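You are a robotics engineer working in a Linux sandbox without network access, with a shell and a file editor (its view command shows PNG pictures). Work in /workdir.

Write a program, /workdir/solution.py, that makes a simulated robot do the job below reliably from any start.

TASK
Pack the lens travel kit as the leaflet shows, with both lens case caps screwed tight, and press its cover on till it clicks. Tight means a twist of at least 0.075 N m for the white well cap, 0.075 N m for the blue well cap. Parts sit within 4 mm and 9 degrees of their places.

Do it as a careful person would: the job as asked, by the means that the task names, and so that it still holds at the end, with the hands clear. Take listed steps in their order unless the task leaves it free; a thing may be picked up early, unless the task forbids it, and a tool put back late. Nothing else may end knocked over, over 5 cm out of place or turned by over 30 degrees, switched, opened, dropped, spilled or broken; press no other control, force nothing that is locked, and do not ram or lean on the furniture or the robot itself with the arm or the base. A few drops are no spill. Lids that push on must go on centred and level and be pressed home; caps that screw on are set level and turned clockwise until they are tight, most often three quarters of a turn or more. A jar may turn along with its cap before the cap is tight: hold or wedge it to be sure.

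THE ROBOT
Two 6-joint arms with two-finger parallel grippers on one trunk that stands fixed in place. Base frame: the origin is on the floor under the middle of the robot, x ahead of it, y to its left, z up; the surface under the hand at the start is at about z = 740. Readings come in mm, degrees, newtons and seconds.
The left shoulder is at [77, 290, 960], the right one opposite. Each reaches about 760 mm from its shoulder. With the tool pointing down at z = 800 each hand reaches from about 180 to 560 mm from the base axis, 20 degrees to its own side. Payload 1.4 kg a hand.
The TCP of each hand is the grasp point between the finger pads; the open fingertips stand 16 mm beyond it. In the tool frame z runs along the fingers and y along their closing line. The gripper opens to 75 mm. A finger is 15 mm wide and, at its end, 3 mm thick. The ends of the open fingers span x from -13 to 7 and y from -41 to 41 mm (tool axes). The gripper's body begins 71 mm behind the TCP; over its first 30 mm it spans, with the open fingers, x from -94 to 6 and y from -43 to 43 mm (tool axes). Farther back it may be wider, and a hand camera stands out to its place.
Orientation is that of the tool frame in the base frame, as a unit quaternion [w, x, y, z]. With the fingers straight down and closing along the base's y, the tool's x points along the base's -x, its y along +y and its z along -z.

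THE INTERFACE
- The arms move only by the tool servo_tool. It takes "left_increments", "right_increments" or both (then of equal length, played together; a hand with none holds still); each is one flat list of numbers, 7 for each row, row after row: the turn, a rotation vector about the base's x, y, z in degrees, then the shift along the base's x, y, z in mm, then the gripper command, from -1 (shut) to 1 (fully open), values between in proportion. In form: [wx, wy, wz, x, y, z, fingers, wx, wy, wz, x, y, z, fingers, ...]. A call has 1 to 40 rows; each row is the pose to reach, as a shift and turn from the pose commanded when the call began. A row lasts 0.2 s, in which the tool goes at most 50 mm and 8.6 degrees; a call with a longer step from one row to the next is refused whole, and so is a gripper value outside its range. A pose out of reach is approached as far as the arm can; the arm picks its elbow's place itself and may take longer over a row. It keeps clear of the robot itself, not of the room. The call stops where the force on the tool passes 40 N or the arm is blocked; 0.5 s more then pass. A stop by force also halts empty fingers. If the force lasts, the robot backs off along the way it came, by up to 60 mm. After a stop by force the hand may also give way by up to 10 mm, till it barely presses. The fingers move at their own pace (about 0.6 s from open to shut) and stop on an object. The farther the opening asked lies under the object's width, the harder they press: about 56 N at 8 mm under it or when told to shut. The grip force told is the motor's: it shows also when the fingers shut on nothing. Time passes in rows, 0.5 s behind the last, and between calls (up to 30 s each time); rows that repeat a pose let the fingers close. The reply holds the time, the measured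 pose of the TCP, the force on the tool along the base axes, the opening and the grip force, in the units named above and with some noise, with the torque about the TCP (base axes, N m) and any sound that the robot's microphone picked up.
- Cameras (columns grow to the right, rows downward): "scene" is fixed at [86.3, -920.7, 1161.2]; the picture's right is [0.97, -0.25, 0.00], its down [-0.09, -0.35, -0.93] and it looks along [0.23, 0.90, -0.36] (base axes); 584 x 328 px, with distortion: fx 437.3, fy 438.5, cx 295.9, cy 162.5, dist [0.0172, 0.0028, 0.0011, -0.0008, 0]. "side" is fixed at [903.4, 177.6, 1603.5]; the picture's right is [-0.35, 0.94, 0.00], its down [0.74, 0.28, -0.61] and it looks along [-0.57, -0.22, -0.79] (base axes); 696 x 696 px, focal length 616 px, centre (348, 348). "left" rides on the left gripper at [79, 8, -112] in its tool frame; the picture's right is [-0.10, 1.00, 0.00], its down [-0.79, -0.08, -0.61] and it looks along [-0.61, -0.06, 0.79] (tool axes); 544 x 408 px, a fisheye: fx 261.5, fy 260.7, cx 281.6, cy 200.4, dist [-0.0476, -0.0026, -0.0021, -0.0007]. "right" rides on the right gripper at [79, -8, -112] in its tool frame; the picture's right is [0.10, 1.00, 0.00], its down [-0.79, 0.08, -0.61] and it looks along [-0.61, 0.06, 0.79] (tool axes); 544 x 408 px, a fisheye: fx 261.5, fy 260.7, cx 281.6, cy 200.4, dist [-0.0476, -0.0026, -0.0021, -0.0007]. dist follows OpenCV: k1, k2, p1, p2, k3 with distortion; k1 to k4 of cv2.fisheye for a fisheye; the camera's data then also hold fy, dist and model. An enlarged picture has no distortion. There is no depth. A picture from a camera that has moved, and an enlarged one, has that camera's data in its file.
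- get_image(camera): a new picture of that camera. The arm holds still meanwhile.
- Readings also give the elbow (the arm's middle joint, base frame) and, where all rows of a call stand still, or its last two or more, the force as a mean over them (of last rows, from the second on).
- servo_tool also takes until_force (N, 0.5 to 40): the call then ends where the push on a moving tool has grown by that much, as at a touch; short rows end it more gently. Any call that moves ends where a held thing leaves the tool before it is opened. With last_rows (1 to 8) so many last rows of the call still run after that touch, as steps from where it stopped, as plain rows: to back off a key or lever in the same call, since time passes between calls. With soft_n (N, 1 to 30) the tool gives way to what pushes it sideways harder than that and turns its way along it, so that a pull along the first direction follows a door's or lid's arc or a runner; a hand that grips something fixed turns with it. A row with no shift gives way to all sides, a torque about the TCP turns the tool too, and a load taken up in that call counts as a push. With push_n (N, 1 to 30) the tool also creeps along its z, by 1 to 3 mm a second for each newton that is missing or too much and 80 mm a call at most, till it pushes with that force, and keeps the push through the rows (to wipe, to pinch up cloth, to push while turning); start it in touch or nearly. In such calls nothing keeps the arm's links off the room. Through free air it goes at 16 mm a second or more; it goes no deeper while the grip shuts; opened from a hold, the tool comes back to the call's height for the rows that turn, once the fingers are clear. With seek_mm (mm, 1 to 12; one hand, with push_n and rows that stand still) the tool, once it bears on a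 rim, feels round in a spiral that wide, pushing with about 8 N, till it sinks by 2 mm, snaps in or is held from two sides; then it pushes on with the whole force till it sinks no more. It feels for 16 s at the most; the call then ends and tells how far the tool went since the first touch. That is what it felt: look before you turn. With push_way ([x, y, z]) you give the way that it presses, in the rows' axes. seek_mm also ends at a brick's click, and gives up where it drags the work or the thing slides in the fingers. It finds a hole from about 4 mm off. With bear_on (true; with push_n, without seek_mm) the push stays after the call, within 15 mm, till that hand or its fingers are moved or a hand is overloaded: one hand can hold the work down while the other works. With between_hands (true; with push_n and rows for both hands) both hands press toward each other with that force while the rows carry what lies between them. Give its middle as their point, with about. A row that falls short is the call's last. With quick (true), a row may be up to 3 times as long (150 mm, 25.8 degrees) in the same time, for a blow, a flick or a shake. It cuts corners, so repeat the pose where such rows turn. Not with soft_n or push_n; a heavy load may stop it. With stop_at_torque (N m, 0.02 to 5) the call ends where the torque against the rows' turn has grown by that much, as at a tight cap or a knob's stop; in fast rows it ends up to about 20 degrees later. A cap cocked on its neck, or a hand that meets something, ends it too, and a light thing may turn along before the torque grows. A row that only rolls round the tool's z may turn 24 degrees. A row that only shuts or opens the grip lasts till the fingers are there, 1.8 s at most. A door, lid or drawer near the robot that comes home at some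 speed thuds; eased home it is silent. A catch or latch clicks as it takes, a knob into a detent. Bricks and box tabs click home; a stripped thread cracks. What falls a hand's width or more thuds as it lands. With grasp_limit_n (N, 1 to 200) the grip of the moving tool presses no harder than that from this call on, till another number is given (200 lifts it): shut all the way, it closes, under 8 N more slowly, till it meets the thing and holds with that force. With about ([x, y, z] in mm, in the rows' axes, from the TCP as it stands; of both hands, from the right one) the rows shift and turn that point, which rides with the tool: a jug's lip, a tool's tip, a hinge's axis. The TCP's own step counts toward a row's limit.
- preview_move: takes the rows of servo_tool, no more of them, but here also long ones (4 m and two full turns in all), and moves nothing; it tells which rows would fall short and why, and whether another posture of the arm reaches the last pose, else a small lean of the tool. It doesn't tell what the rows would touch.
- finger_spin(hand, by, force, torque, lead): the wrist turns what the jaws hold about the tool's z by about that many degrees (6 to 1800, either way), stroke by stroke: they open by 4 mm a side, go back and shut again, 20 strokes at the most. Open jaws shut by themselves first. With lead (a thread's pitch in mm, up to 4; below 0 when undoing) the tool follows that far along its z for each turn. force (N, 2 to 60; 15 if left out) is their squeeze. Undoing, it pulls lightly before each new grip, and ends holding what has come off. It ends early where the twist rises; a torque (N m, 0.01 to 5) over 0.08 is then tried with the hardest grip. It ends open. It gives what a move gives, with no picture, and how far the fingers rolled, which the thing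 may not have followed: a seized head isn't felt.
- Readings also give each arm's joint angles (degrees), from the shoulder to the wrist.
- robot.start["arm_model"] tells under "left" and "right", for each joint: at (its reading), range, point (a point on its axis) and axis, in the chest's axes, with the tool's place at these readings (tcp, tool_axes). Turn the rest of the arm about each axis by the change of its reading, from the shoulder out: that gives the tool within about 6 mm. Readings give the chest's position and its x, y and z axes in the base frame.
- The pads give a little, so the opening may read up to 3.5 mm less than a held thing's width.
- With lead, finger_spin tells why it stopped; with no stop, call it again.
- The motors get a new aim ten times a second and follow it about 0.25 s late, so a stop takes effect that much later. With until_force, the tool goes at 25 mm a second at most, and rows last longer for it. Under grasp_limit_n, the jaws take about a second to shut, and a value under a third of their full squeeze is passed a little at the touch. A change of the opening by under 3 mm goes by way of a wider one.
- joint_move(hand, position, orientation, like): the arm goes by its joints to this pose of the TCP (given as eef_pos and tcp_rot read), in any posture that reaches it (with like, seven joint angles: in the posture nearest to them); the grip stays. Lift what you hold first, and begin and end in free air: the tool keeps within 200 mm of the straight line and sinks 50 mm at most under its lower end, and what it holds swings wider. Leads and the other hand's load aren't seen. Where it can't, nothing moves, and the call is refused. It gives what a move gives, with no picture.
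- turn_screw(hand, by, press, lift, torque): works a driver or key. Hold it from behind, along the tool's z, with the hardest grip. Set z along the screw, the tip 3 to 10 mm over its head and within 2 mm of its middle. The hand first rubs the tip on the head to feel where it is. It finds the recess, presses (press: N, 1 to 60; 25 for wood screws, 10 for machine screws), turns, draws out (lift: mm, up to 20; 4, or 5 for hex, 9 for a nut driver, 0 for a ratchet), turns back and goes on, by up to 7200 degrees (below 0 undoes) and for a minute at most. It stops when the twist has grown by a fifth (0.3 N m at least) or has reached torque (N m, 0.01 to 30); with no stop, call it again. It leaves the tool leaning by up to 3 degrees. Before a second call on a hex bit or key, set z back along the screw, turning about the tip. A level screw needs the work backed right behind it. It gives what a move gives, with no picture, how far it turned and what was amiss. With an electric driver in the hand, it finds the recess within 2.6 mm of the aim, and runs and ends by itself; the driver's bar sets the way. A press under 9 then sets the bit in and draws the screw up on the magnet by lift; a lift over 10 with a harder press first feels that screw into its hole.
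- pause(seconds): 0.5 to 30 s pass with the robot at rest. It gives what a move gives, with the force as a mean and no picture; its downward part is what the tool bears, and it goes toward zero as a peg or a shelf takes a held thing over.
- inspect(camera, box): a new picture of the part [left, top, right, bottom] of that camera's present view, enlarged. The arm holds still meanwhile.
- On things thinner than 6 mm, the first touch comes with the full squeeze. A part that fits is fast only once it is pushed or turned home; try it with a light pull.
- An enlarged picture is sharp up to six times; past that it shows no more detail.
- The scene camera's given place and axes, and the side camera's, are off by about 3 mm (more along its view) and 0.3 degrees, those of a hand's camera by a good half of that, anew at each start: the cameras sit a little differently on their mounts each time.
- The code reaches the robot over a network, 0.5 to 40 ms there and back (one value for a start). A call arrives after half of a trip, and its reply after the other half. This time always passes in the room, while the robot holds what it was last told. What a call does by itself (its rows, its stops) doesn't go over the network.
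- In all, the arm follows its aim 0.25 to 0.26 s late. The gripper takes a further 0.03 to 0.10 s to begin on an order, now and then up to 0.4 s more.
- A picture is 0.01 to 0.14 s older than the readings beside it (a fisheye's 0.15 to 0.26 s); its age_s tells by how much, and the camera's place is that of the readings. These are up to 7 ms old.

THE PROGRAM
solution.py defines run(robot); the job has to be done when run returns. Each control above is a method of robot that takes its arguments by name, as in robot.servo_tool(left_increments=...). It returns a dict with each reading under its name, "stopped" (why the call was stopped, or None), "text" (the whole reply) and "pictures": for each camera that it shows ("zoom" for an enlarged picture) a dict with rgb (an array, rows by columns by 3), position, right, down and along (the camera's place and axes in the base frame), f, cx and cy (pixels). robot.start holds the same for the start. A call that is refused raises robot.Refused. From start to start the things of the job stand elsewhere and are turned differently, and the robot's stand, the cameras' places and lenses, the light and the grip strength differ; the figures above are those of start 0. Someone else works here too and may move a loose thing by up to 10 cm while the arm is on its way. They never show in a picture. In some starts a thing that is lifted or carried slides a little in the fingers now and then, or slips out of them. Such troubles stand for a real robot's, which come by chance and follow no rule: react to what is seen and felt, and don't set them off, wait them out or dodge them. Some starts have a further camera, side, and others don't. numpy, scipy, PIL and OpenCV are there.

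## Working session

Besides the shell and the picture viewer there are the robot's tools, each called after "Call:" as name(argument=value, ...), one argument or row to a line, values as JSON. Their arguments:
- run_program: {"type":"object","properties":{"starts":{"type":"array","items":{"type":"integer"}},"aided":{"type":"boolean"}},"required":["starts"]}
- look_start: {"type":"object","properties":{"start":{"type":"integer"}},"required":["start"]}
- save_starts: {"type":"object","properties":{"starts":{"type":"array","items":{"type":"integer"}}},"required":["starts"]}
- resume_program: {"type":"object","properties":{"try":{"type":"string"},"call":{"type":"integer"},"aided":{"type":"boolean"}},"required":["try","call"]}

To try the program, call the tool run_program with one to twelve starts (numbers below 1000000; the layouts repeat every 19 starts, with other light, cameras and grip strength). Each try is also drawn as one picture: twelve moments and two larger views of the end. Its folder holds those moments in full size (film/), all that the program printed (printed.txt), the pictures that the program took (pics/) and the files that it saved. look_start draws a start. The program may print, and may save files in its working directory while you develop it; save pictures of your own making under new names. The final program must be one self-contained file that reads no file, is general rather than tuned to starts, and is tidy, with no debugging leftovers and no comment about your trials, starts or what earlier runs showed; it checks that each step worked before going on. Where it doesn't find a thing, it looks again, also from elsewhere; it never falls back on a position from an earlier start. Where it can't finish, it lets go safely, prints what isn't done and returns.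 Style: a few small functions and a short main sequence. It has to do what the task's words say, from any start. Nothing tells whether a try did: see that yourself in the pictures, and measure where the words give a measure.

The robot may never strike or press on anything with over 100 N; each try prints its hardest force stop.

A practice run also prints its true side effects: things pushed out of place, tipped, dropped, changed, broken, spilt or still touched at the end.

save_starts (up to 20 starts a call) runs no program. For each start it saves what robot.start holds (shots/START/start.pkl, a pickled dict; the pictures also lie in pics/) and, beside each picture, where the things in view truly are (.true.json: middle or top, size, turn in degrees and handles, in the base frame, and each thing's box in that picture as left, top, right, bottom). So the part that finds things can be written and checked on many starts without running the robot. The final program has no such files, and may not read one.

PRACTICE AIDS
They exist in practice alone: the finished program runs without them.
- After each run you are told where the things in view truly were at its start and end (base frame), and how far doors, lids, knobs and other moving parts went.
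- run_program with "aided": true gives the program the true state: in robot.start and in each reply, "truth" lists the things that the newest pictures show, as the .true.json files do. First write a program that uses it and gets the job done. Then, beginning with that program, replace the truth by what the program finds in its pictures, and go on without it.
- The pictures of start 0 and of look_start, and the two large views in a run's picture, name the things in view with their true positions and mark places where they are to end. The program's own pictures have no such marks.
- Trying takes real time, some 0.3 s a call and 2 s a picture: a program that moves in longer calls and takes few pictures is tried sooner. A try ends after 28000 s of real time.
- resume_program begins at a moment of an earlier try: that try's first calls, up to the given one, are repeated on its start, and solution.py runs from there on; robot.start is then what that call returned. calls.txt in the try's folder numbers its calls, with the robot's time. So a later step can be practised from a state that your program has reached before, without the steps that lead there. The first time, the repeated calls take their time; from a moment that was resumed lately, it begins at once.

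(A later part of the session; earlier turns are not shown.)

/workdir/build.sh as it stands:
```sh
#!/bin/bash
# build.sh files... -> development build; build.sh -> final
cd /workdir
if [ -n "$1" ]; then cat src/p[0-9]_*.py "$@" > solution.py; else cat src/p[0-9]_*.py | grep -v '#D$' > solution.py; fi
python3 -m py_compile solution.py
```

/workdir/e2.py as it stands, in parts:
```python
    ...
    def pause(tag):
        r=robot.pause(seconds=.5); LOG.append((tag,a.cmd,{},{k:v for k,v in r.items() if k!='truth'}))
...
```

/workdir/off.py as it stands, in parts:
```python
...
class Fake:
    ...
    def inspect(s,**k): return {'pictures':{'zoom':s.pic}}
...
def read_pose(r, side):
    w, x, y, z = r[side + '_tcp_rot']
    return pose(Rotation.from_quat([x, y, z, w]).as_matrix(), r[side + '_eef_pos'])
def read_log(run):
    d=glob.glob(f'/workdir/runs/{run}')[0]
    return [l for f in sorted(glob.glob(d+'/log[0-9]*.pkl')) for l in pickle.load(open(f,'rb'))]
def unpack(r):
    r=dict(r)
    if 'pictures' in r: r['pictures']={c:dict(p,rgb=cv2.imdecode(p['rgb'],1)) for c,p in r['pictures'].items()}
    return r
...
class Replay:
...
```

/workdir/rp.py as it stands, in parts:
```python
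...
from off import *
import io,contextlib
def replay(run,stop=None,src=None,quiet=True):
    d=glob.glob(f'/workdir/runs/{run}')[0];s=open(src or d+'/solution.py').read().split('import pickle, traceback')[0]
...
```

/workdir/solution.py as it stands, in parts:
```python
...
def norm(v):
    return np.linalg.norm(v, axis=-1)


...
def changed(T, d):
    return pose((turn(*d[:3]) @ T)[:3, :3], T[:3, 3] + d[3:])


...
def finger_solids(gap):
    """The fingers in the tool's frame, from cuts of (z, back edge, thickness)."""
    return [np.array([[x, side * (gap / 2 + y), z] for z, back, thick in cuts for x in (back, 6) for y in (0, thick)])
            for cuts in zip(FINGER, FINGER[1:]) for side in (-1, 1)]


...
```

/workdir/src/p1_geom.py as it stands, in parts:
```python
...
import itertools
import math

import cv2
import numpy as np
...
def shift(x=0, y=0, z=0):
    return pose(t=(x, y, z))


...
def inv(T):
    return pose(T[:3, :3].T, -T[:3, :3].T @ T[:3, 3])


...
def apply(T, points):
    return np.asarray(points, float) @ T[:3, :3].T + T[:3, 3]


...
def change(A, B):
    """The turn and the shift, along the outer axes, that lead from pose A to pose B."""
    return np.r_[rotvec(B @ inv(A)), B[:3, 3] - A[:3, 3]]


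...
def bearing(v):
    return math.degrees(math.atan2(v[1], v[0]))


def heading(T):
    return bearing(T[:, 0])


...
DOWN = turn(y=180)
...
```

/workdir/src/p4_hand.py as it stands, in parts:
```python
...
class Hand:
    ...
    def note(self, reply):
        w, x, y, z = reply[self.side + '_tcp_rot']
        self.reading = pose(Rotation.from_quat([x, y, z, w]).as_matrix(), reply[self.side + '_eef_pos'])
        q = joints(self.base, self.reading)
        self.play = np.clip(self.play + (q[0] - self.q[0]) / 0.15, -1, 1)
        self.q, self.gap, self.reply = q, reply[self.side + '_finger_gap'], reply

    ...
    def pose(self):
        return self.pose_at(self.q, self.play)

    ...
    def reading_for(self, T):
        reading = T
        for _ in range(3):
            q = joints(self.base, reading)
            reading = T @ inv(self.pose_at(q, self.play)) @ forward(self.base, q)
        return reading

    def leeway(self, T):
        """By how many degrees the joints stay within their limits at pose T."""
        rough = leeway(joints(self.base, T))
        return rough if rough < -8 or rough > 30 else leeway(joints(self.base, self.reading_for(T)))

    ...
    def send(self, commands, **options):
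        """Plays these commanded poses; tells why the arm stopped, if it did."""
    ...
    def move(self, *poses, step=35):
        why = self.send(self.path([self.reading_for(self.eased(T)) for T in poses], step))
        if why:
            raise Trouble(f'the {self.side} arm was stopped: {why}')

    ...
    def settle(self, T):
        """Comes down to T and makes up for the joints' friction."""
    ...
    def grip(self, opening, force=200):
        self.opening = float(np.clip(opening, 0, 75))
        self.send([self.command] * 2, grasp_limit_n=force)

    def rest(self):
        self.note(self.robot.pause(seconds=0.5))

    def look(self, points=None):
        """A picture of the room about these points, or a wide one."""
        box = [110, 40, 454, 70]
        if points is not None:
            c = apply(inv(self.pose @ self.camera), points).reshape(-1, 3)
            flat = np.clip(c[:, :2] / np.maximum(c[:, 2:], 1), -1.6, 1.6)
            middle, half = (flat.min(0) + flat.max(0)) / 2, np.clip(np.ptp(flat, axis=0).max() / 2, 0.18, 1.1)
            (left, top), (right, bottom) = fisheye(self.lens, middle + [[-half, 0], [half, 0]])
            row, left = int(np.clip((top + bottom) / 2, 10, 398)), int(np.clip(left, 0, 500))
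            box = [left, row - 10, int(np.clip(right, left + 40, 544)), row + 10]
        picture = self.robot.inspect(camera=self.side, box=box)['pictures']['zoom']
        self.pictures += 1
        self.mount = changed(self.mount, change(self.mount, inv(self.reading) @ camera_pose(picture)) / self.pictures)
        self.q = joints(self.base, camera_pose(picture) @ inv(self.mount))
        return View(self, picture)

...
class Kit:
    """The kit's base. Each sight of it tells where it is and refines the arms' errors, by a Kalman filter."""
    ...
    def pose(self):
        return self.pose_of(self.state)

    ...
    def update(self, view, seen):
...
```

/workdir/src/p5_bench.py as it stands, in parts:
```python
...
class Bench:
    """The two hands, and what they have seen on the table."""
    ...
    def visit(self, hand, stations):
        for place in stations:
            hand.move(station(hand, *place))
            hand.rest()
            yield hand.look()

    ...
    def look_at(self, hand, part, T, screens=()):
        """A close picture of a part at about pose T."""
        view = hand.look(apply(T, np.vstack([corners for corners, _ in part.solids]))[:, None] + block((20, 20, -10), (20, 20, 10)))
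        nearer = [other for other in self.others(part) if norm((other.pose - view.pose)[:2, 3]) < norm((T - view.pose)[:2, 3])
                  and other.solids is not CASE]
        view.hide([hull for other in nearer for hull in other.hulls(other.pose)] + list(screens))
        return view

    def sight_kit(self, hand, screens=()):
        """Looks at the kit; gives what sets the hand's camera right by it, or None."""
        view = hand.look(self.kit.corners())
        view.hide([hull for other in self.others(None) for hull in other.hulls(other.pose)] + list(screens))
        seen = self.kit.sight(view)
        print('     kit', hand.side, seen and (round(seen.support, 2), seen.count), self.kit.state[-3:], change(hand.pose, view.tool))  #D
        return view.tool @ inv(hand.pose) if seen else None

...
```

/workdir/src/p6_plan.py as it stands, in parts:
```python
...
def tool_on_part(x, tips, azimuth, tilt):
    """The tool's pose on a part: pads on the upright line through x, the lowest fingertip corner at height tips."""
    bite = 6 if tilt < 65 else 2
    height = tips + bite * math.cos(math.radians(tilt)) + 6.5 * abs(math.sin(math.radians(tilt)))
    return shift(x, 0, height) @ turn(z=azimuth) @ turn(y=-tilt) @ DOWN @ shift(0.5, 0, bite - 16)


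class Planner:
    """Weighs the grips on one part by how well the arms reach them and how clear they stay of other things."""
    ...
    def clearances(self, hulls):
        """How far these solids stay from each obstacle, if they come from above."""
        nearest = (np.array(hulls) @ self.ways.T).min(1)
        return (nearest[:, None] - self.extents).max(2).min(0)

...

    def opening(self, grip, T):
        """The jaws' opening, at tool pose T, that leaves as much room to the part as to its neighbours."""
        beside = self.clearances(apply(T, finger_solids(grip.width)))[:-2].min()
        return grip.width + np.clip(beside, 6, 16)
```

View /workdir/tmp/s.png

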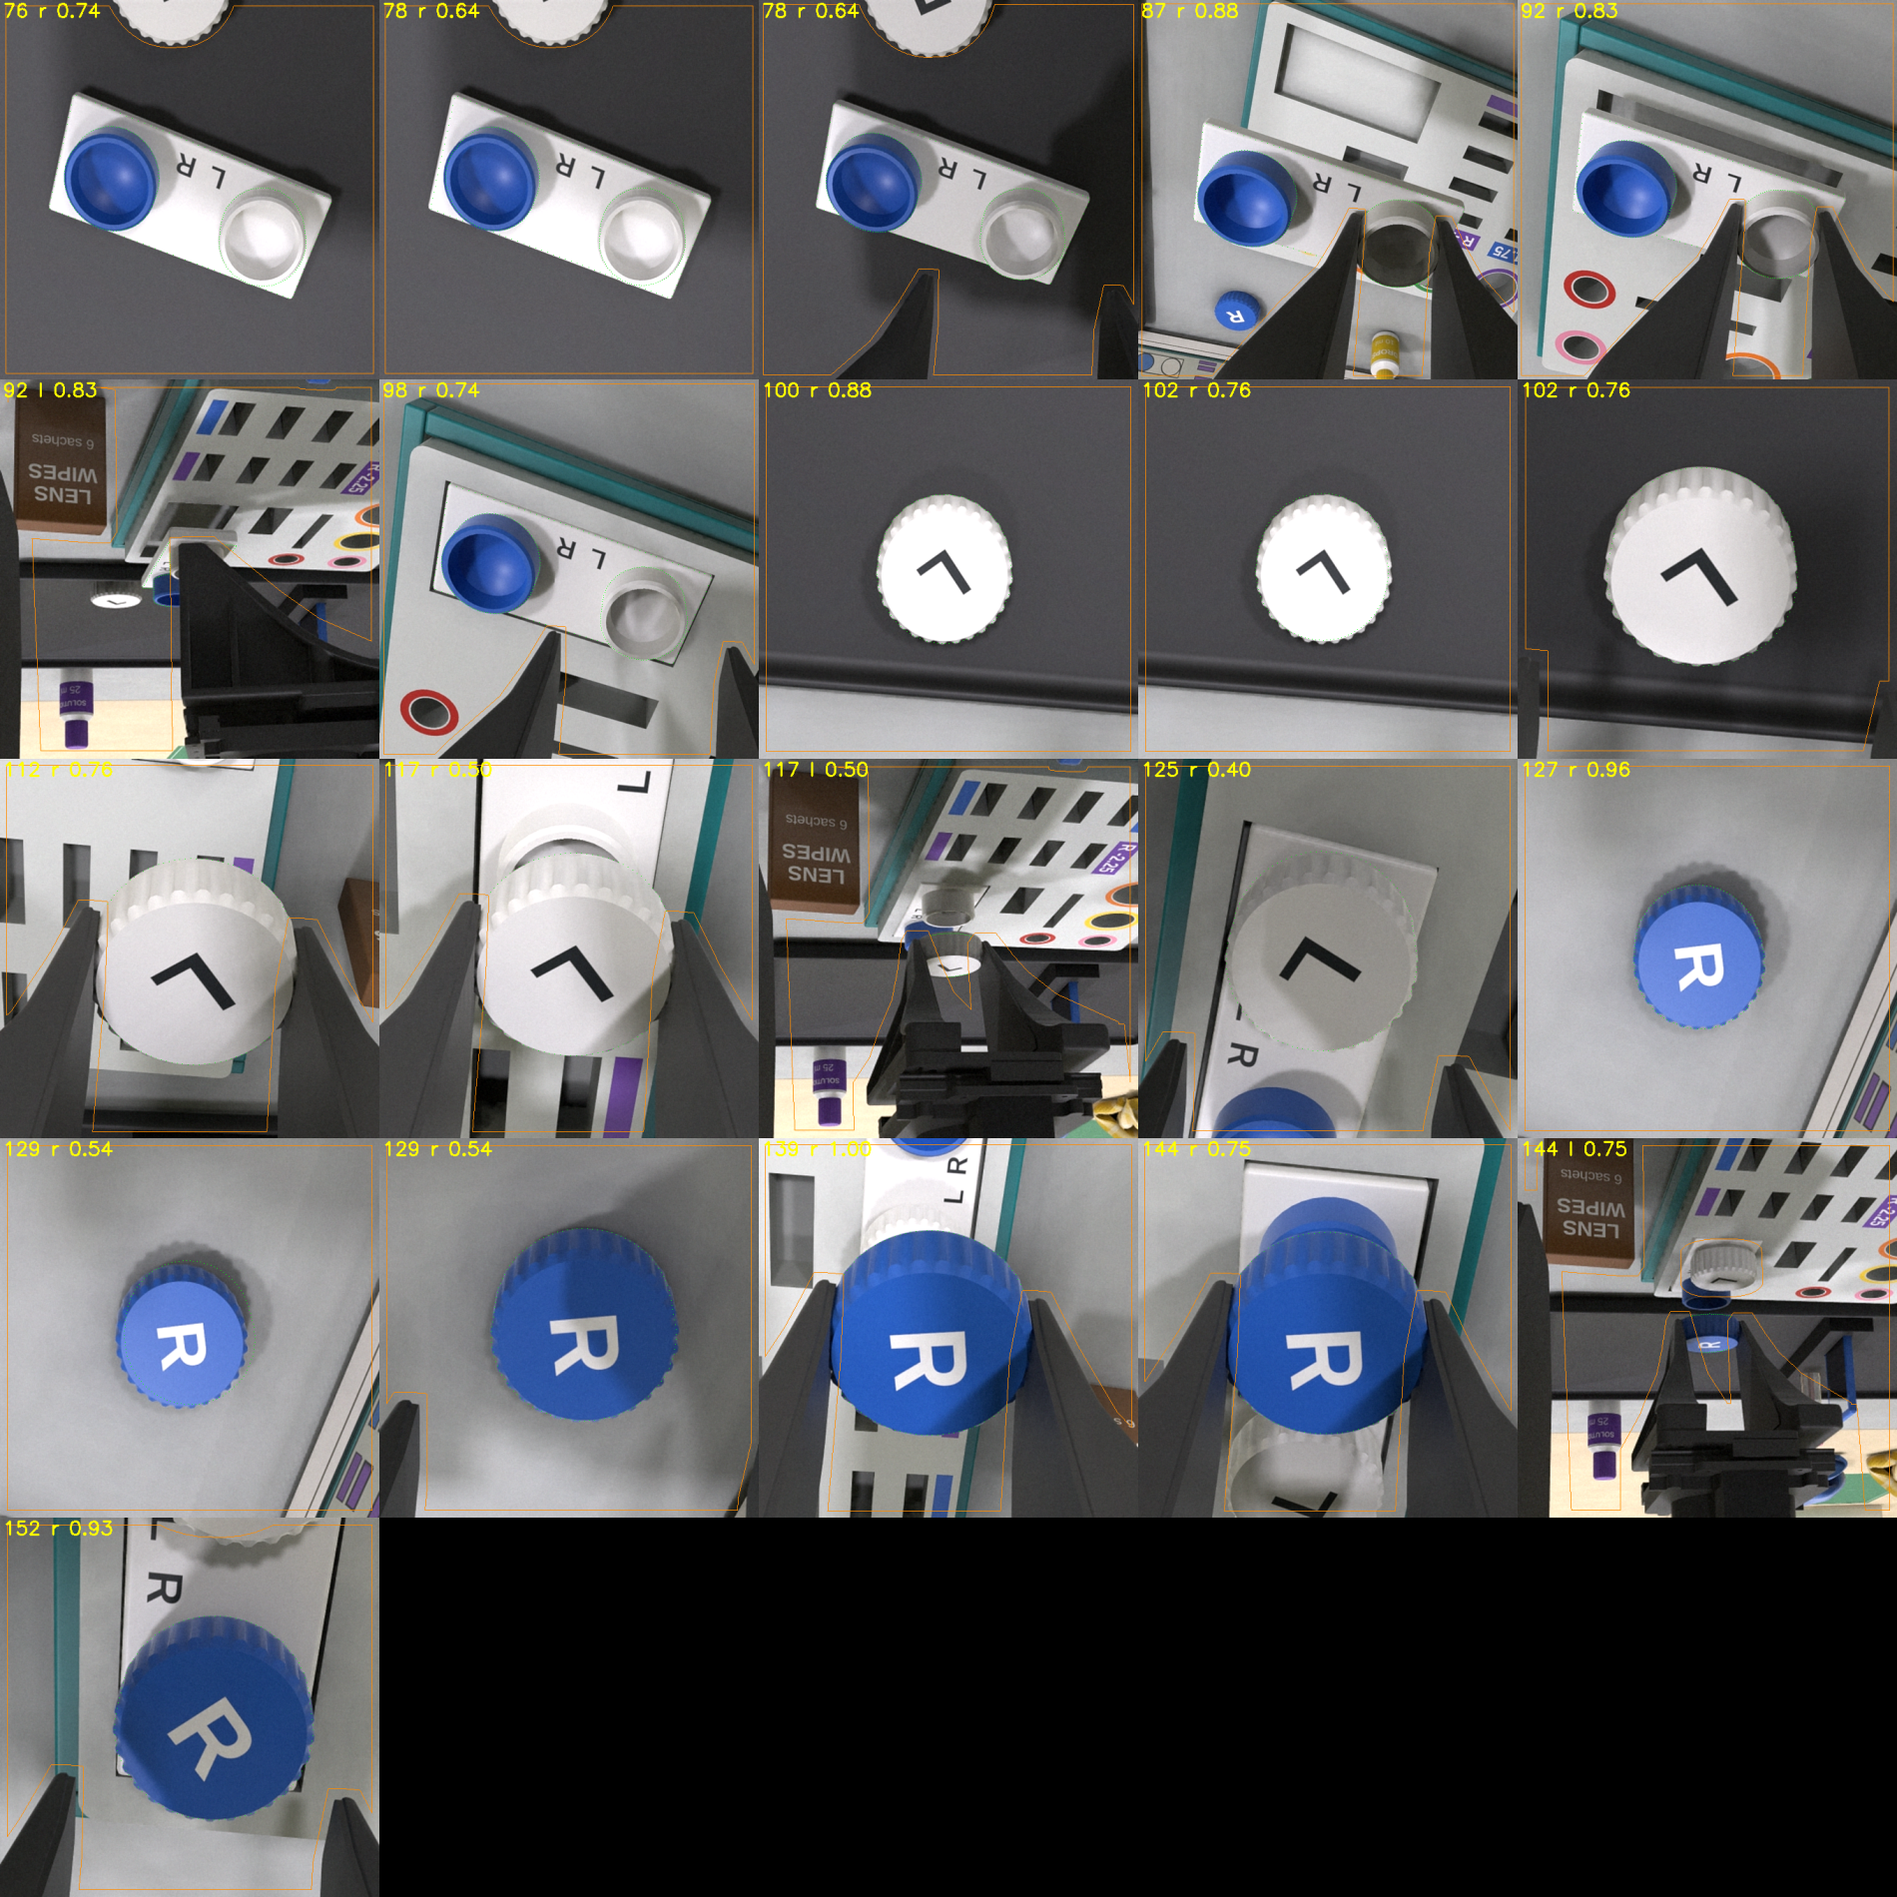

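```bash
cd /workdir && python3 - <<'E'
from off import *
L=read_log('016_start3');N=collections.Counter();K=set()
for n,k,r in L:
    for t in r.get('truth') or []: N[t['name']]+=1;K|=set(t)
print(N,K);print(L[152][2].keys());print(L[120][2]['text'][-400:])
E
cat > res.py <<'E'
# res.py run call files... : builds a solution.py that continues from that call with the bench's state
from rp import *
import base64,subprocess,zlib
run,N=sys.argv[1],int(sys.argv[2]);LOC={}
class Stop(Done):
    def __init__(s):
        f=sys._getframe();fr=[]
        while f: fr.append(f);f=f.f_back
        for f in fr[::-1]:
            if f.f_code.co_filename=='sol': LOC.update(f.f_locals)
import off;off.Done=Stop
G,F=replay(run,N)
b=[v for v in LOC.values() if type(v).__name__=='Bench'][0]
pl=lambda v:np.array(v).tolist() if isinstance(v,np.ndarray) else v
def attrs(o,skip): return {k:v for k,v in vars(o).items() if k not in skip}
for h in b.hands: h.lens={k:v for k,v in h.lens.items() if k!='rgb'}
S=dict(hands=[attrs(h,('robot','reply')) for h in b.hands],kit=attrs(b.kit,('hands',)),parts=[{k:v for k,v in vars(p).items() if k in('pose','packed','showing','seat','lying')} for p in b.parts+b.spares],
  bench=attrs(b,('hands','kit','parts','spares','views','finds','robot')),held=LOC.get('held'))
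open('tmp/state.py','w').write('''

def restore(robot):
    import pickle,base64,zlib
    S=pickle.loads(zlib.decompress(base64.b64decode(%r)));b=Bench(robot);b.kit=Kit(b.hands,np.eye(4));vars(b.kit).update(S['kit']);vars(b).update(S['bench'])
    for o,d in zip(b.hands+b.parts+b.spares,S['hands']+S['parts']): vars(o).update(d)
    return b,S['held']
'''%base64.b64encode(zlib.compress(pickle.dumps(S))))
subprocess.run(['./build.sh','tmp/state.py',*sys.argv[3:],'rec.py'])
E
python3 - <<'E'
s=open('/workdir/src/p4_hand.py').read()
s=s.replace('''    def rest(self):
        self.note(self.robot.pause(seconds=0.5))

''','')
s=s.replace('''        picture = self.robot.inspect(''','''        if not self.still:
            time.sleep(0.5)
            self.still = True
        picture = self.robot.inspect(''')
s=s.replace("self.q, self.gap, self.reply = q, reply[self.side + '_finger_gap'], reply","self.q, self.gap, self.reply, self.still = q, reply[self.side + '_finger_gap'], reply, False")
open('/workdir/src/p4_hand.py','w').write(s)
s=open('/workdir/src/p5_bench.py').read().replace("            hand.rest()\n","")
open('/workdir/src/p5_bench.py','w').write(s)
s=open('/workdir/src/p1_geom.py').read().replace("import math\n","import math\nimport time\n")
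open('/workdir/src/p1_geom.py','w').write(s)
s=open('/workdir/src/p6_plan.py').read()
a=s.index("    def opening(")
s=s[:a]+'''    def opening(self, grip, T):
        """The jaws' opening, at tool pose T, that leaves the most room to both the part and its neighbours."""
        def crowding(slack):
            clear = self.clearances(apply(T, finger_solids(grip.width + slack)))
            return np.exp(-np.r_[clear, slack / 2] / 2.5).sum()
        return grip.width + min(range(6, 20, 2), key=crowding)
'''
open('/workdir/src/p6_plan.py','w').write(s)
s=open('/workdir/rp.py').read().replace("import io,contextlib","import io,contextlib\ntime.sleep=lambda s:None")
open('/workdir/rp.py','w').write(s)
E
cat > e10.py <<'E'
def run(robot):
    b,held=restore(robot);h=b.hands[0];p=b.parts[1];P=Planner(b,p)
    tool=lambda a,z=0:b.kit.pose@shift(29,-48,6+z)@tool_on_part(0,2,a,0)
    ok=[a for a in range(-360,360,5) if h.leeway(tool(a))>1];print(ok)
    a0=heading(inv(b.kit.pose)@h.pose@DOWN);lo=hi=a0
    while h.leeway(tool(lo-5))>1: lo-=5
    while h.leeway(tool(hi+5))>1: hi+=5
    print(a0,lo,hi)
    def rep(t): print(robot.n,t,'pos',change(b.kit.pose@shift(29,-48,0),h.pose@shift(-.5,0,10))[3:],'az %.0f'%heading(inv(b.kit.pose)@h.pose@DOWN),'lag',change(h.command,h.reading)[[2,5]],'F',h.reply['right_force'],'T',h.reply['right_ft_torque'],h.gap,h.reply['right_grasp_force'],h.reply['time'])
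    h.grip(0,8);rep('soft')
    for stroke in range(4):
        a=a0
        while a>lo+1:
            n=max(lo,a-40);h.move(*(tool(x,-8) for x in np.linspace(a,n,6)[1:]));a=n;rep('turn');b.look_at(h,p,b.kit.pose@p.seat)
        h.grip(42);h.move(*(tool(x,1) for x in np.linspace(lo,hi,30)));a0=hi;b.sight_kit(h);b.look_at(h,p,b.kit.pose@p.seat)
        h.settle(tool(hi));h.grip(0,8);rep('grip')
    h.grip(42);h.move(tool(hi,40))
E
python3 res.py 016_start3 119 e10.py
```

```text
Counter({'blue lens blister': 948, 'purple lens blister': 948, 'travel kit base': 237, 'sealed solution bottle': 237, 'sealed saline bottle': 237, 'sealed cleaner bottle': 237, 'sealed drops bottle': 237, 'tweezers tube': 237, 'lens wand': 237, 'pocket mirror': 237}) {'foot_top_z', 'size', 'name', 'tilt', 'yaw', 'centre'}
dict_keys(['stopped', 'text', '5.34 times; it has an f, cx and cy of its own', 'truth', 'pictures'])
0.733, -0.003]
right_force: [-0.8, 0.0, 0.3]
right_mean force: [-1.58, -0.59, 0.77]
right_ft_torque: [-0.04, 0.0, -0.07]
right_finger_gap: 75.0
right_grasp_force: 0.1
right_joint angles: [32.9, 33.3, 0.0, 109.8, 37.1, 90.3, 118.6]
right_elbow: [199.0, -210.0, 1181.2]
chest position: [-0.1, -0.0, 959.9]
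chest axes: [[1.0, 0.0, 0.0], [0.0, 1.0, 0.0], [0.0, 0.0, 1.0]]
fingers rolled: 153.0
strokes: 5
end: Stop()
```

Call:
resume_program(
  try="016_start3",
  call=119,
  aided=true,
)

```text
start 3: the program ran to its end; ended at 163 s after 0 calls; force stops 0; side effects: kit cap white is still touched; picture: runs/017_start3/film.png
truly, at the start (base frame, mm): travel kit base middle [404.0, -36.0, 752.0], turned -93.0 degrees; blue lens blister middle [362.0, 315.0, 769.0], turned -90.0 degrees; purple lens blister middle [361.0, 271.0, 769.0], turned -90.0 degrees; purple lens blister middle [361.0, 227.0, 769.0], turned -90.0 degrees; blue lens blister middle [361.0, 139.0, 769.0], turned -90.0 degrees; purple lens blister middle [310.0, 315.0, 769.0], turned -90.0 degrees; blue lens blister middle [309.0, 271.0, 769.0], turned -90.0 degrees; blue lens blister middle [309.0, 183.0, 769.0], turned -90.0 degrees; purple lens blister middle [309.0, 139.0, 769.0], turned -90.0 degrees; sealed solution bottle middle [320.0, -487.0, 775.0], turned -58.0 degrees; sealed saline bottle middle [240.0, -156.0, 775.0], turned 7.0 degrees; sealed cleaner bottle middle [480.0, -459.0, 775.0], turned -87.0 degrees; sealed drops bottle middle [548.0, -15.0, 770.0], turned 19.0 degrees; tweezers tube middle [465.0, -333.0, 779.0], turned -90.0 degrees; lens wand middle [465.0, -398.0, 774.0], turned -90.0 degrees; pocket mirror middle [465.0, -253.0, 778.0], turned -90.0 degrees
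truly, at the end (base frame, mm): travel kit base middle [404.0, -36.0, 752.0], turned -93.0 degrees; blue lens blister middle [362.0, 315.0, 769.0], turned -90.0 degrees; purple lens blister middle [361.0, 271.0, 769.0], turned -90.0 degrees; purple lens blister middle [361.0, 227.0, 769.0], turned -90.0 degrees; blue lens blister middle [361.0, 139.0, 769.0], turned -90.0 degrees; purple lens blister middle [310.0, 315.0, 769.0], turned -90.0 degrees; blue lens blister middle [309.0, 271.0, 769.0], turned -90.0 degrees; blue lens blister middle [309.0, 183.0, 769.0], turned -90.0 degrees; purple lens blister middle [309.0, 139.0, 769.0], turned -90.0 degrees; sealed solution bottle middle [320.0, -487.0, 775.0], turned -58.0 degrees; sealed saline bottle middle [240.0, -156.0, 775.0], turned 7.0 degrees; sealed cleaner bottle middle [480.0, -459.0, 775.0], turned -87.0 degrees; sealed drops bottle middle [548.0, -15.0, 770.0], turned 19.0 degrees; tweezers tube middle [466.0, -333.0, 779.0], turned -90.0 degrees; lens wand middle [466.0, -398.0, 774.0], turned -90.0 degrees; pocket mirror middle [466.0, -254.0, 778.0], turned -90.0 degrees






















































































































































































































































































































































































































































































































































































































































































































































































































































































































































































































































































































































































































































































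







































































































































































































































































































































































































































































































































































































































































































































































































































































































































































































































































































































































































calls 0 real 0 cpu 0 ictures'][side]
                ~~~~~~~~~~~~~~~~~~~~~~~^^^^^^
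KeyError: 'right'
```

```bash
cd /workdir; d=$(ls -d runs/017*); echo $d; grep . $d/printed.txt | tr -s ' ' | cut -c1-220 | head -70
```

```text
runs/017_start3
 ~~~~~^^^^^^^
 File "solution.py", line 717, in __init__
 self.hands = [Hand(robot, 'right'), Hand(robot, 'left')]
 ~~~~^^^^^^^^^^^^^^^^
 File "solution.py", line 508, in __init__
 self.lens = robot.start['pictures'][side]
 ~~~~~~~~~~~~~~~~~~~~~~~^^^^^^
KeyError: 'right'
calls 0 real 0 cpu 0 ictures'][side]
 ~~~~~~~~~~~~~~~~~~~~~~~^^^^^^
KeyError: 'right'
```

```bash
cd /workdir && python3 - <<'E'
s=open('res.py').read()
s=s.replace(";b=Bench(robot);",";robot.start['pictures']={h['side']:h['lens'] for h in S['hands']};b=Bench(robot);")
s+='''
class Echo:
    Refused=Replay.Refused
    def __init__(s,L,n):
        s.start=s.r=unpack([l for l in L[:n+1] if 'time' in l[2]][-1][2]);s.T={k:read_pose(s.r,k) for k in('left','right')};s.pic=unpack([l for l in L[:n+1] if l[0]=='inspect'][-1][2])
    def inspect(s,**k): return s.pic
    def pause(s,**k): return s.r
    def servo_tool(s,**k):
        s.r=dict(s.r)
        for side in s.T:
            if side+'_increments' in k:
                R=np.reshape(k[side+'_increments'],(-1,7));P=[s.T[side]]+[changed(s.T[side],r[:6]) for r in R]
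                assert max(norm(change(a,b)[:3]) for a,b in zip(P,P[1:]))<8.6 and len(R)<=40
                s.T[side]=T=P[-1];x,y,z,w=Rotation.from_matrix(T[:3,:3]).as_quat();s.r[side+'_eef_pos']=T[:3,3].tolist();s.r[side+'_tcp_rot']=[w,x,y,z]
        return s.r
G={};exec(compile(open('solution.py').read().split('import pickle, traceback')[0],'new','exec'),G);E=Echo(read_log(run),N);E.n=0;G['REC']=E
try:
    with contextlib.redirect_stdout(io.StringIO()) as o: G['run'](E)
except G['Trouble'] as e: print('smoke trouble',e)
print('smoke ok',o.getvalue()[:200])
'''
open('res.py','w').write(s)
E
python3 res.py 016_start3 119 e10.py
```

```text
end: Stop()
smoke trouble something is in the way of the right hand
smoke ok [-345, -340, -335, -330, -325, -320, -315, -310, -305, -300, -295, -290, -285, -280, -275, -270, -265, -260, -255, -250, -245, -240, -235, -230, -225, -220, -215, -210, -205, -200, -195, -190, -185, -
```

Call:
resume_program(
  try="016_start3",
  call=119,
  aided=true,
)

```text
start 3: the program ran to its end; ended at 250 s after 65 calls; force stops 0; side effects: kit cap white is still touched; picture: runs/018_start3/film.png
truly, at the start (base frame, mm): travel kit base middle [404.0, -36.0, 752.0], turned -93.0 degrees; blue lens blister middle [362.0, 315.0, 769.0], turned -90.0 degrees; purple lens blister middle [361.0, 271.0, 769.0], turned -90.0 degrees; purple lens blister middle [361.0, 227.0, 769.0], turned -90.0 degrees; blue lens blister middle [361.0, 139.0, 769.0], turned -90.0 degrees; purple lens blister middle [310.0, 315.0, 769.0], turned -90.0 degrees; blue lens blister middle [309.0, 271.0, 769.0], turned -90.0 degrees; blue lens blister middle [309.0, 183.0, 769.0], turned -90.0 degrees; purple lens blister middle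 [309.0, 139.0, 769.0], turned -90.0 degrees; sealed solution bottle middle [320.0, -487.0, 775.0], turned -58.0 degrees; sealed saline bottle middle [240.0, -156.0, 775.0], turned 7.0 degrees; sealed cleaner bottle middle [480.0, -459.0, 775.0], turned -87.0 degrees; sealed drops bottle middle [548.0, -15.0, 770.0], turned 19.0 degrees; tweezers tube middle [465.0, -333.0, 779.0], turned -90.0 degrees; lens wand middle [465.0, -398.0, 774.0], turned -90.0 degrees; pocket mirror middle [465.0, -253.0, 778.0], turned -90.0 degrees
truly, at the end (base frame, mm): travel kit base middle [403.0, -36.0, 752.0], turned -95.0 degrees; blue lens blister middle [362.0, 315.0, 769.0], turned -90.0 degrees; purple lens blister middle [361.0, 271.0, 769.0], turned -90.0 degrees; purple lens blister middle [361.0, 227.0, 769.0], turned -90.0 degrees; blue lens blister middle [361.0, 139.0, 769.0], turned -90.0 degrees; purple lens blister middle [310.0, 315.0, 769.0], turned -90.0 degrees; blue lens blister middle [309.0, 271.0, 769.0], turned -90.0 degrees; blue lens blister middle [309.0, 183.0, 769.0], turned -90.0 degrees; purple lens blister middle [309.0, 139.0, 769.0], turned -90.0 degrees; sealed solution bottle middle [320.0, -487.0, 775.0], turned -58.0 degrees; sealed saline bottle middle [240.0, -156.0, 775.0], turned 7.0 degrees; sealed cleaner bottle middle [480.0, -459.0, 775.0], turned -87.0 degrees; sealed drops bottle middle [548.0, -15.0, 770.0], turned 19.0 degrees; tweezers tube middle [466.0, -333.0, 779.0], turned -90.0 degrees; lens wand middle [466.0, -398.0, 774.0], turned -90.0 degrees; pocket mirror middle [466.0, -254.0, 778.0], turned -90.0 degrees






























































































































































































































































































































































































































































































































































































































































































































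




























































































































































































































































































































































































































































































































































































































































































































































































































































































































































































































































































































































































































































































































































































































































































































































































































































































































































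calls 65 real 205 cpu 2 hand): the held thing left the tool; the commanded pose is now the measured one
```

```bash
cd /workdir; d=$(ls -d runs/018*); echo $d; grep . $d/printed.txt | tr -s ' ' | cut -c1-220 | head -70
```

```text
runs/018_start3
[-345, -340, -335, -330, -325, -320, -315, -310, -305, -300, -295, -290, -285, -280, -275, -270, -265, -260, -255, -250, -245, -240, -235, -230, -225, -220, -215, -210, -205, -200, -195, -190, -185, -180, -175, -170, -16
-179.926825371579 -344.926825371579 -109.92682537157901
1 soft pos [ 0.66 0.81 11.86] az 180 lag [-0.04 9.32] F [-1.4, 0.1, 4.7] T [-0.01, 0.06, 0.0] 31.7 9.9 164.3
2 turn pos [ 0.13 0.15 11.59] az 141 lag [0.5 5.62] F [0.3, -0.8, 2.9] T [-0.03, 0.06, 0.07] 31.7 9.6 165.9
4 turn pos [ 0.65 0.86 11.45] az 100 lag [0.29 5.48] F [3.3, 2.2, 2.4] T [-0.03, 0.01, 0.06] 31.7 9.5 168.0
6 turn pos [ 0.45 -0.03 10.74] az 60 lag [0.26 4.75] F [-4.9, -3.7, 3.1] T [-0.03, -0.12, 0.03] 31.7 9.1 170.2
8 turn pos [ 0.07 1.31 10.24] az 20 lag [0.41 4.23] F [-0.5, -1.8, 2.9] T [0.0, -0.03, 0.04] 31.7 9.5 172.5
10 turn pos [ 1.06 0.28 10.58] az 15 lag [0.27 4.56] F [0.9, -0.2, 2.0] T [0.0, -0.06, 0.04] 31.7 10.2 174.6
 kit right (1.0, 1137) [403.65 -34.54 -93.44] [-0. 0.14 0.17 -0.62 0.58 -0.26]
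 settle [ 0.94 -0.67 1.76]
 settle [ 0.88 -0.52 1.46]
 settle [-0.84 1.11 1.64]
 settle [-0.61 1.03 1.33]
20 grip pos [ 0.42 -0.86 13.47] az -110 lag [ 0.12 -1.93] F [0.4, -0.2, -0.5] T [0.03, 0.02, 0.01] 31.7 6.5 189.5
21 turn pos [ 1.4 -1.66 12.63] az -149 lag [0.58 6.65] F [-1.9, -3.0, 0.7] T [0.04, -0.01, 0.1] 31.7 7.5 191.2
23 turn pos [ 0.35 -0.26 11.72] az 171 lag [0.45 5.75] F [-1.5, -0.3, 3.2] T [-0.03, 0.05, 0.04] 31.7 6.6 193.3
25 turn pos [ 0.16 0.27 11.36] az 132 lag [1.46 5.4 ] F [5.5, 3.9, 1.1] T [-0.02, 0.12, 0.24] 31.9 7.7 195.4
27 turn pos [-0.62 0.06 9.15] az 91 lag [1.15 3.15] F [-6.2, -2.9, 2.0] T [0.0, -0.13, 0.14] 31.9 8.4 197.5
29 turn pos [ 1.76 -0.15 8.58] az 52 lag [1.45 2.63] F [6.3, 2.0, 1.0] T [0.05, 0.06, 0.2] 31.7 7.2 199.6
31 turn pos [ 1.02 -7.42 8.42] az 15 lag [0.12 2.39] F [5.8, 1.3, 0.4] T [-0.12, 0.01, 0.21] 30.6 5.5 202.4
 kit right (1.0, 1112) [404.31 -34.98 -94.01] [-0.03 0.08 0. 0.03 0.03 -0.24]
 settle [-0.39 0.1 0.64]
38 grip pos [ 0.3 0.08 13.46] az -110 lag [0.22 1.96] F [-0.3, 0.1, 0.5] T [-0.05, 0.03, -0.03] 31.9 7.0 215.1
39 turn pos [ 0.51 -0.34 10.73] az -149 lag [0.68 4.79] F [-2.5, -3.4, 2.0] T [-0.03, 0.01, 0.17] 31.9 7.2 216.9
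41 turn pos [0.83 4.15 9.74] az 171 lag [1.11 3.82] F [-2.3, -2.7, 1.2] T [-0.01, 0.11, 0.19] 31.9 6.5 218.9
43 turn pos [-0.03 0.68 9.04] az 131 lag [1.42 3.08] F [-5.8, -4.6, 1.0] T [0.03, -0.12, 0.21] 31.9 7.5 221.0
45 turn pos [-1.74 0.45 8.53] az 91 lag [1.14 2.52] F [2.7, 2.4, -0.5] T [0.07, -0.05, 0.2] 32.0 8.4 223.1
47 turn pos [-6.25 5.05 8.24] az 52 lag [1.66 2.18] F [1.7, 2.5, -1.0] T [0.04, -0.12, 0.23] 31.9 6.9 225.2
49 turn pos [-1.43 5.91 8.33] az 16 lag [1.37 2.31] F [5.6, 2.2, -0.4] T [0.01, 0.07, 0.18] 32.0 7.8 227.3
 kit right (1.0, 1105) [404.32 -35.32 -94.23] [-0.01 0.04 0.21 0.12 0.17 -0.18]
 settle [ 0.1 -0.02 0.59]
56 grip pos [-0.15 0.21 11.79] az -110 lag [-0.03 0.32] F [0.3, 0.5, 1.1] T [-0.03, 0.07, -0.01] 31.9 6.8 240.0
57 turn pos [ 0.37 -0.25 10.02] az -149 lag [0.9 4.06] F [-5.7, -4.8, 3.5] T [0.04, -0.13, 0.16] 31.9 7.5 241.9
59 turn pos [ 0.24 2.87 10.31] az 171 lag [1.07 4.4 ] F [4.9, 3.9, 0.8] T [-0.02, 0.13, 0.16] 31.9 6.7 244.0
61 turn pos [-0.45 -0.16 9.14] az 131 lag [1.41 3.17] F [-6.1, -6.3, 1.5] T [0.04, 0.07, 0.21] 31.9 7.1 246.1
63 turn pos [4.98 0.93 8.51] az 91 lag [0.9 2.61] F [3.1, 0.0, 1.4] T [0.06, -0.06, 0.2] 31.9 7.7 248.2
 TEXT 65 servo_tool ['stopped in row 5 (right hand): the held thing left the tool; the commanded pose is now the measured one']
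Traceback (most recent call last):
 File "solution.py", line 1002, in run
 try: _run(robot)
 ~~~~^^^^^^^
 File "solution.py", line 974, in run
 n=max(lo,a-40);h.move(*(tool(x,-8) for x in np.linspace(a,n,6)[1:]));a=n;rep('turn');b.look_at(h,p,b.kit.pose@p.seat)
 ~~~~~~^^^^^^^^^^^^^^^^^^^^^^^^^^^^^^^^^^^^^^^^^^^^^^^
 File "solution.py", line 574, in move
 raise Trouble(f'the {self.side} arm was stopped: {why}')
<run_path>.Trouble: the right arm was stopped: stopped in row 5 (right hand): the held thing left the tool; the commanded pose is now the measured one
calls 65 real 205 cpu 2 hand): the held thing left the tool; the commanded pose is now the measured one
```

```bash
cd /workdir
cat > e10.py <<'E'
def run(robot):
    b,held=restore(robot);h=b.hands[0];p=b.parts[1];P=Planner(b,p);tilt=0
    tool=lambda a,z=0:b.kit.pose@shift(29,-48,5+z)@tool_on_part(0,1,a,tilt)
    az=lambda:bearing((inv(b.kit.pose)@h.pose)[:,1])-90
    def span(lo):
        hi=lo
        while h.leeway(tool(lo-5))>1: lo-=5
        while h.leeway(tool(hi+5))>1: hi+=5
        return lo,hi
    def rep(t): print(robot.n,t,'pos',change(b.kit.pose@shift(29,-48,0),h.pose@shift(-.5,0,10))[3:],'az %.0f'%az(),'lag',change(h.command,h.reading)[[2,5]],'F',h.reply['right_force'],'T',h.reply['right_ft_torque'],h.gap,h.reply['right_grasp_force'],h.reply['time'])
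    def sweep(a,n,z,step,**k): return h.send([h.reading_for(tool(x,z)) for x in np.linspace(a,n,2+int(abs(a-n)/step))],**k)
    a0=az();lo,hi=span(a0)
    sweep(a0,lo,-8,6,stop_at_torque=0.15);rep('first')
    h.grip(42);h.move(tool(az(),2));tilt=30;h.move(tool(a0-60,2));lo,hi=span(a0-60);print(lo,hi);sweep(a0-60,hi,2,8);h.settle(tool(hi));h.grip(0,25);rep('grip')
    for k in range(3):
        a=lo+(az()-lo)%360;sweep(a,max(lo,a-(170 if k==0 else 20)),-8,6,stop_at_torque=0.15);rep('second');b.look_at(h,p,b.kit.pose@p.seat);b.sight_kit(b.hands[1])
    h.grip(42);sweep(lo+(az()-lo)%360,hi,2,8);h.settle(tool(hi));h.grip(0);a=hi
    for z in(-4,-4,-10,-10,-18,-18,-18):
        sweep(a,a-5,z,2);a-=5;rep('hard');b.look_at(h,p,b.kit.pose@p.seat);b.sight_kit(b.hands[1])
    h.grip(42);h.move(shift(z=40)@h.pose)
E
python3 res.py 016_start3 119 e10.py | cut -c1-200
```

```text
end: Stop()Traceback (most recent call last):
  File "/workdir/res.py", line 45, in <module>
    with contextlib.redirect_stdout(io.StringIO()) as o: G['run'](E)
                                                         ~~~~~~~~^^^
  File "new", line 976, in run
  File "new", line 971, in sweep
  File "new", line 552, in send
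  File "/workdir/res.py", line 40, in servo_tool
    assert max(norm(change(a,b)[:3]) for a,b in zip(P,P[1:]))<8.6 and len(R)<=40
           ^^^^^^^^^^^^^^^^^^^^^^^^^^^^^^^^^^^^^^^^^^^^^^^^^^^^^^^^^^^^^^^^^^^^^
AssertionError
```

Call:
resume_program(
  try="016_start3",
  call=119,
  aided=true,
)

```text
start 3: the program ran to its end; ended at 210 s after 31 calls; force stops 0; side effects: kit cap white is still touched; picture: runs/019_start3/film.png
truly, at the start (base frame, mm): travel kit base middle [404.0, -36.0, 752.0], turned -93.0 degrees; blue lens blister middle [362.0, 315.0, 769.0], turned -90.0 degrees; purple lens blister middle [361.0, 271.0, 769.0], turned -90.0 degrees; purple lens blister middle [361.0, 227.0, 769.0], turned -90.0 degrees; blue lens blister middle [361.0, 139.0, 769.0], turned -90.0 degrees; purple lens blister middle [310.0, 315.0, 769.0], turned -90.0 degrees; blue lens blister middle [309.0, 271.0, 769.0], turned -90.0 degrees; blue lens blister middle [309.0, 183.0, 769.0], turned -90.0 degrees; purple lens blister middle [309.0, 139.0, 769.0], turned -90.0 degrees; sealed solution bottle middle [320.0, -487.0, 775.0], turned -58.0 degrees; sealed saline bottle middle [240.0, -156.0, 775.0], turned 7.0 degrees; sealed cleaner bottle middle [480.0, -459.0, 775.0], turned -87.0 degrees; sealed drops bottle middle [548.0, -15.0, 770.0], turned 19.0 degrees; tweezers tube middle [465.0, -333.0, 779.0], turned -90.0 degrees; lens wand middle [465.0, -398.0, 774.0], turned -90.0 degrees; pocket mirror middle [465.0, -253.0, 778.0], turned -90.0 degrees
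truly, at the end (base frame, mm): travel kit base middle [417.0, -53.0, 752.0], turned -113.0 degrees; blue lens blister middle [362.0, 315.0, 769.0], turned -90.0 degrees; purple lens blister middle [361.0, 271.0, 769.0], turned -90.0 degrees; purple lens blister middle [361.0, 227.0, 769.0], turned -90.0 degrees; blue lens blister middle [361.0, 139.0, 769.0], turned -90.0 degrees; purple lens blister middle [310.0, 315.0, 769.0], turned -90.0 degrees; blue lens blister middle [309.0, 271.0, 769.0], turned -90.0 degrees; blue lens blister middle [309.0, 183.0, 769.0], turned -90.0 degrees; purple lens blister middle [309.0, 139.0, 769.0], turned -90.0 degrees; sealed solution bottle middle [320.0, -487.0, 775.0], turned -58.0 degrees; sealed saline bottle middle [240.0, -156.0, 775.0], turned 7.0 degrees; sealed cleaner bottle middle [480.0, -459.0, 775.0], turned -87.0 degrees; sealed drops bottle middle [548.0, -15.0, 770.0], turned 19.0 degrees; tweezers tube middle [466.0, -333.0, 779.0], turned -90.0 degrees; lens wand middle [466.0, -398.0, 774.0], turned -90.0 degrees; pocket mirror middle [466.0, -254.0, 778.0], turned -90.0 degrees





















































































































































































































































































































































































































































































































































































































































































































































































































































































































































































































































































































































































































































































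





































































































































































































































































































































































































































































































































































































































































































































































































































































































































































































































































































































































































calls 30 real 101 cpu 1 used(got["refused"])
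Refused: row 1 steps farther than a row can; nothing moved
```

```bash
cd /workdir; d=$(ls -d runs/019*); echo $d; grep . $d/printed.txt | tr -s ' ' | sed 's/^\( kit[^]]*\]\).*/\1/' | cut -c1-220 | head -70
```

```text
runs/019_start3
1 first pos [ 0.44 0.7 10.77] az 16 lag [0.59 6.77] F [0.8, 1.4, 3.8] T [-0.3, -0.04, 0.01] 30.9 58.0 169.7
-324.92603725241804 -124.92603725241804
 settle [0.36 0.5 0.32]
7 grip pos [ 0.09 -0.06 14.32] az -125 lag [0.03 2.38] F [-0.1, 0.9, 0.9] T [0.01, 0.02, 0.03] 31.5 21.2 181.9
 TEXT 8 servo_tool ['stopped in row 21 (right hand): the torque grew by the amount asked; the commanded pose is now the measured one']
8 second pos [ 1.94 0.22 13.06] az -235 lag [0. 0.] F [0.4, 1.3, 0.4] T [0.05, -0.02, -0.09] 31.5 20.5 189.4
 kit left (0.98, 865) [403.36 -34.69 -93.49]
11 second pos [ 5.26 1.58 12.5 ] az -253 lag [1.59 6.09] F [-1.5, -2.7, 3.3] T [0.12, 0.0, 0.31] 31.3 20.0 192.2
 kit left (0.98, 865) [403.37 -34.68 -93.49]
14 second pos [ 9.75 0.21 13.03] az 87 lag [0.06 6.64] F [0.3, -2.9, 2.7] T [0.09, -0.03, 0.15] 30.3 20.5 194.9
 kit left (0.98, 866) [403.4 -34.67 -93.51]
 settle [1.96 0.56 1.91]
 settle [-0.54 -0.14 0.82]
22 hard pos [ 2.07 0.08 13.89] az -128 lag [2.18 3.47] F [6.9, 2.7, 1.5] T [-0.27, 0.17, 0.64] 30.9 58.2 205.2
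 kit left (0.98, 866) [404.67 -35.76 -95.23]
25 hard pos [ 2.59 0.76 13.69] az -132 lag [2.44 3.32] F [5.1, 1.2, 0.5] T [-0.09, 0.09, 0.62] 30.9 57.7 207.2
 kit left (0.97, 862) [ 408.17 -39.95 -101.53]
28 hard pos [ 5.91 -1.01 13.16] az -137 lag [2.61 8.86] F [6.4, 0.1, 4.4] T [-0.35, 0.34, 0.76] 30.9 58.2 209.3
 kit left (0.94, 823) [ 416.72 -52.31 -112.92]
 ~~~~~~^^^^^^^^^^^^^^^^^^^^^^^^^^^^^^^^^^^^^^^^^^^^^^^^^^^^^^^^^^^^^^^^^^^^^^^^^^^^^^^
 File "solution.py", line 552, in send
 self.note(self.robot.servo_tool(**{self.side + '_increments': np.ravel(rows).tolist()}, **options))
 ~~~~~~~~~~~~~~~~~~~~~^^^^^^^^^^^^^^^^^^^^^^^^^^^^^^^^^^^^^^^^^^^^^^^^^^^^^^^^^^^^^^^^^^^
 File "solution.py", line 994, in call
 r=getattr(s.r,name)(**k); s.n+=1
 ~~~~~~~~~~~~^^
Refused: row 1 steps farther than a row can; nothing moved
calls 30 real 101 cpu 1 used(got["refused"])
Refused: row 1 steps farther than a row can; nothing moved
```

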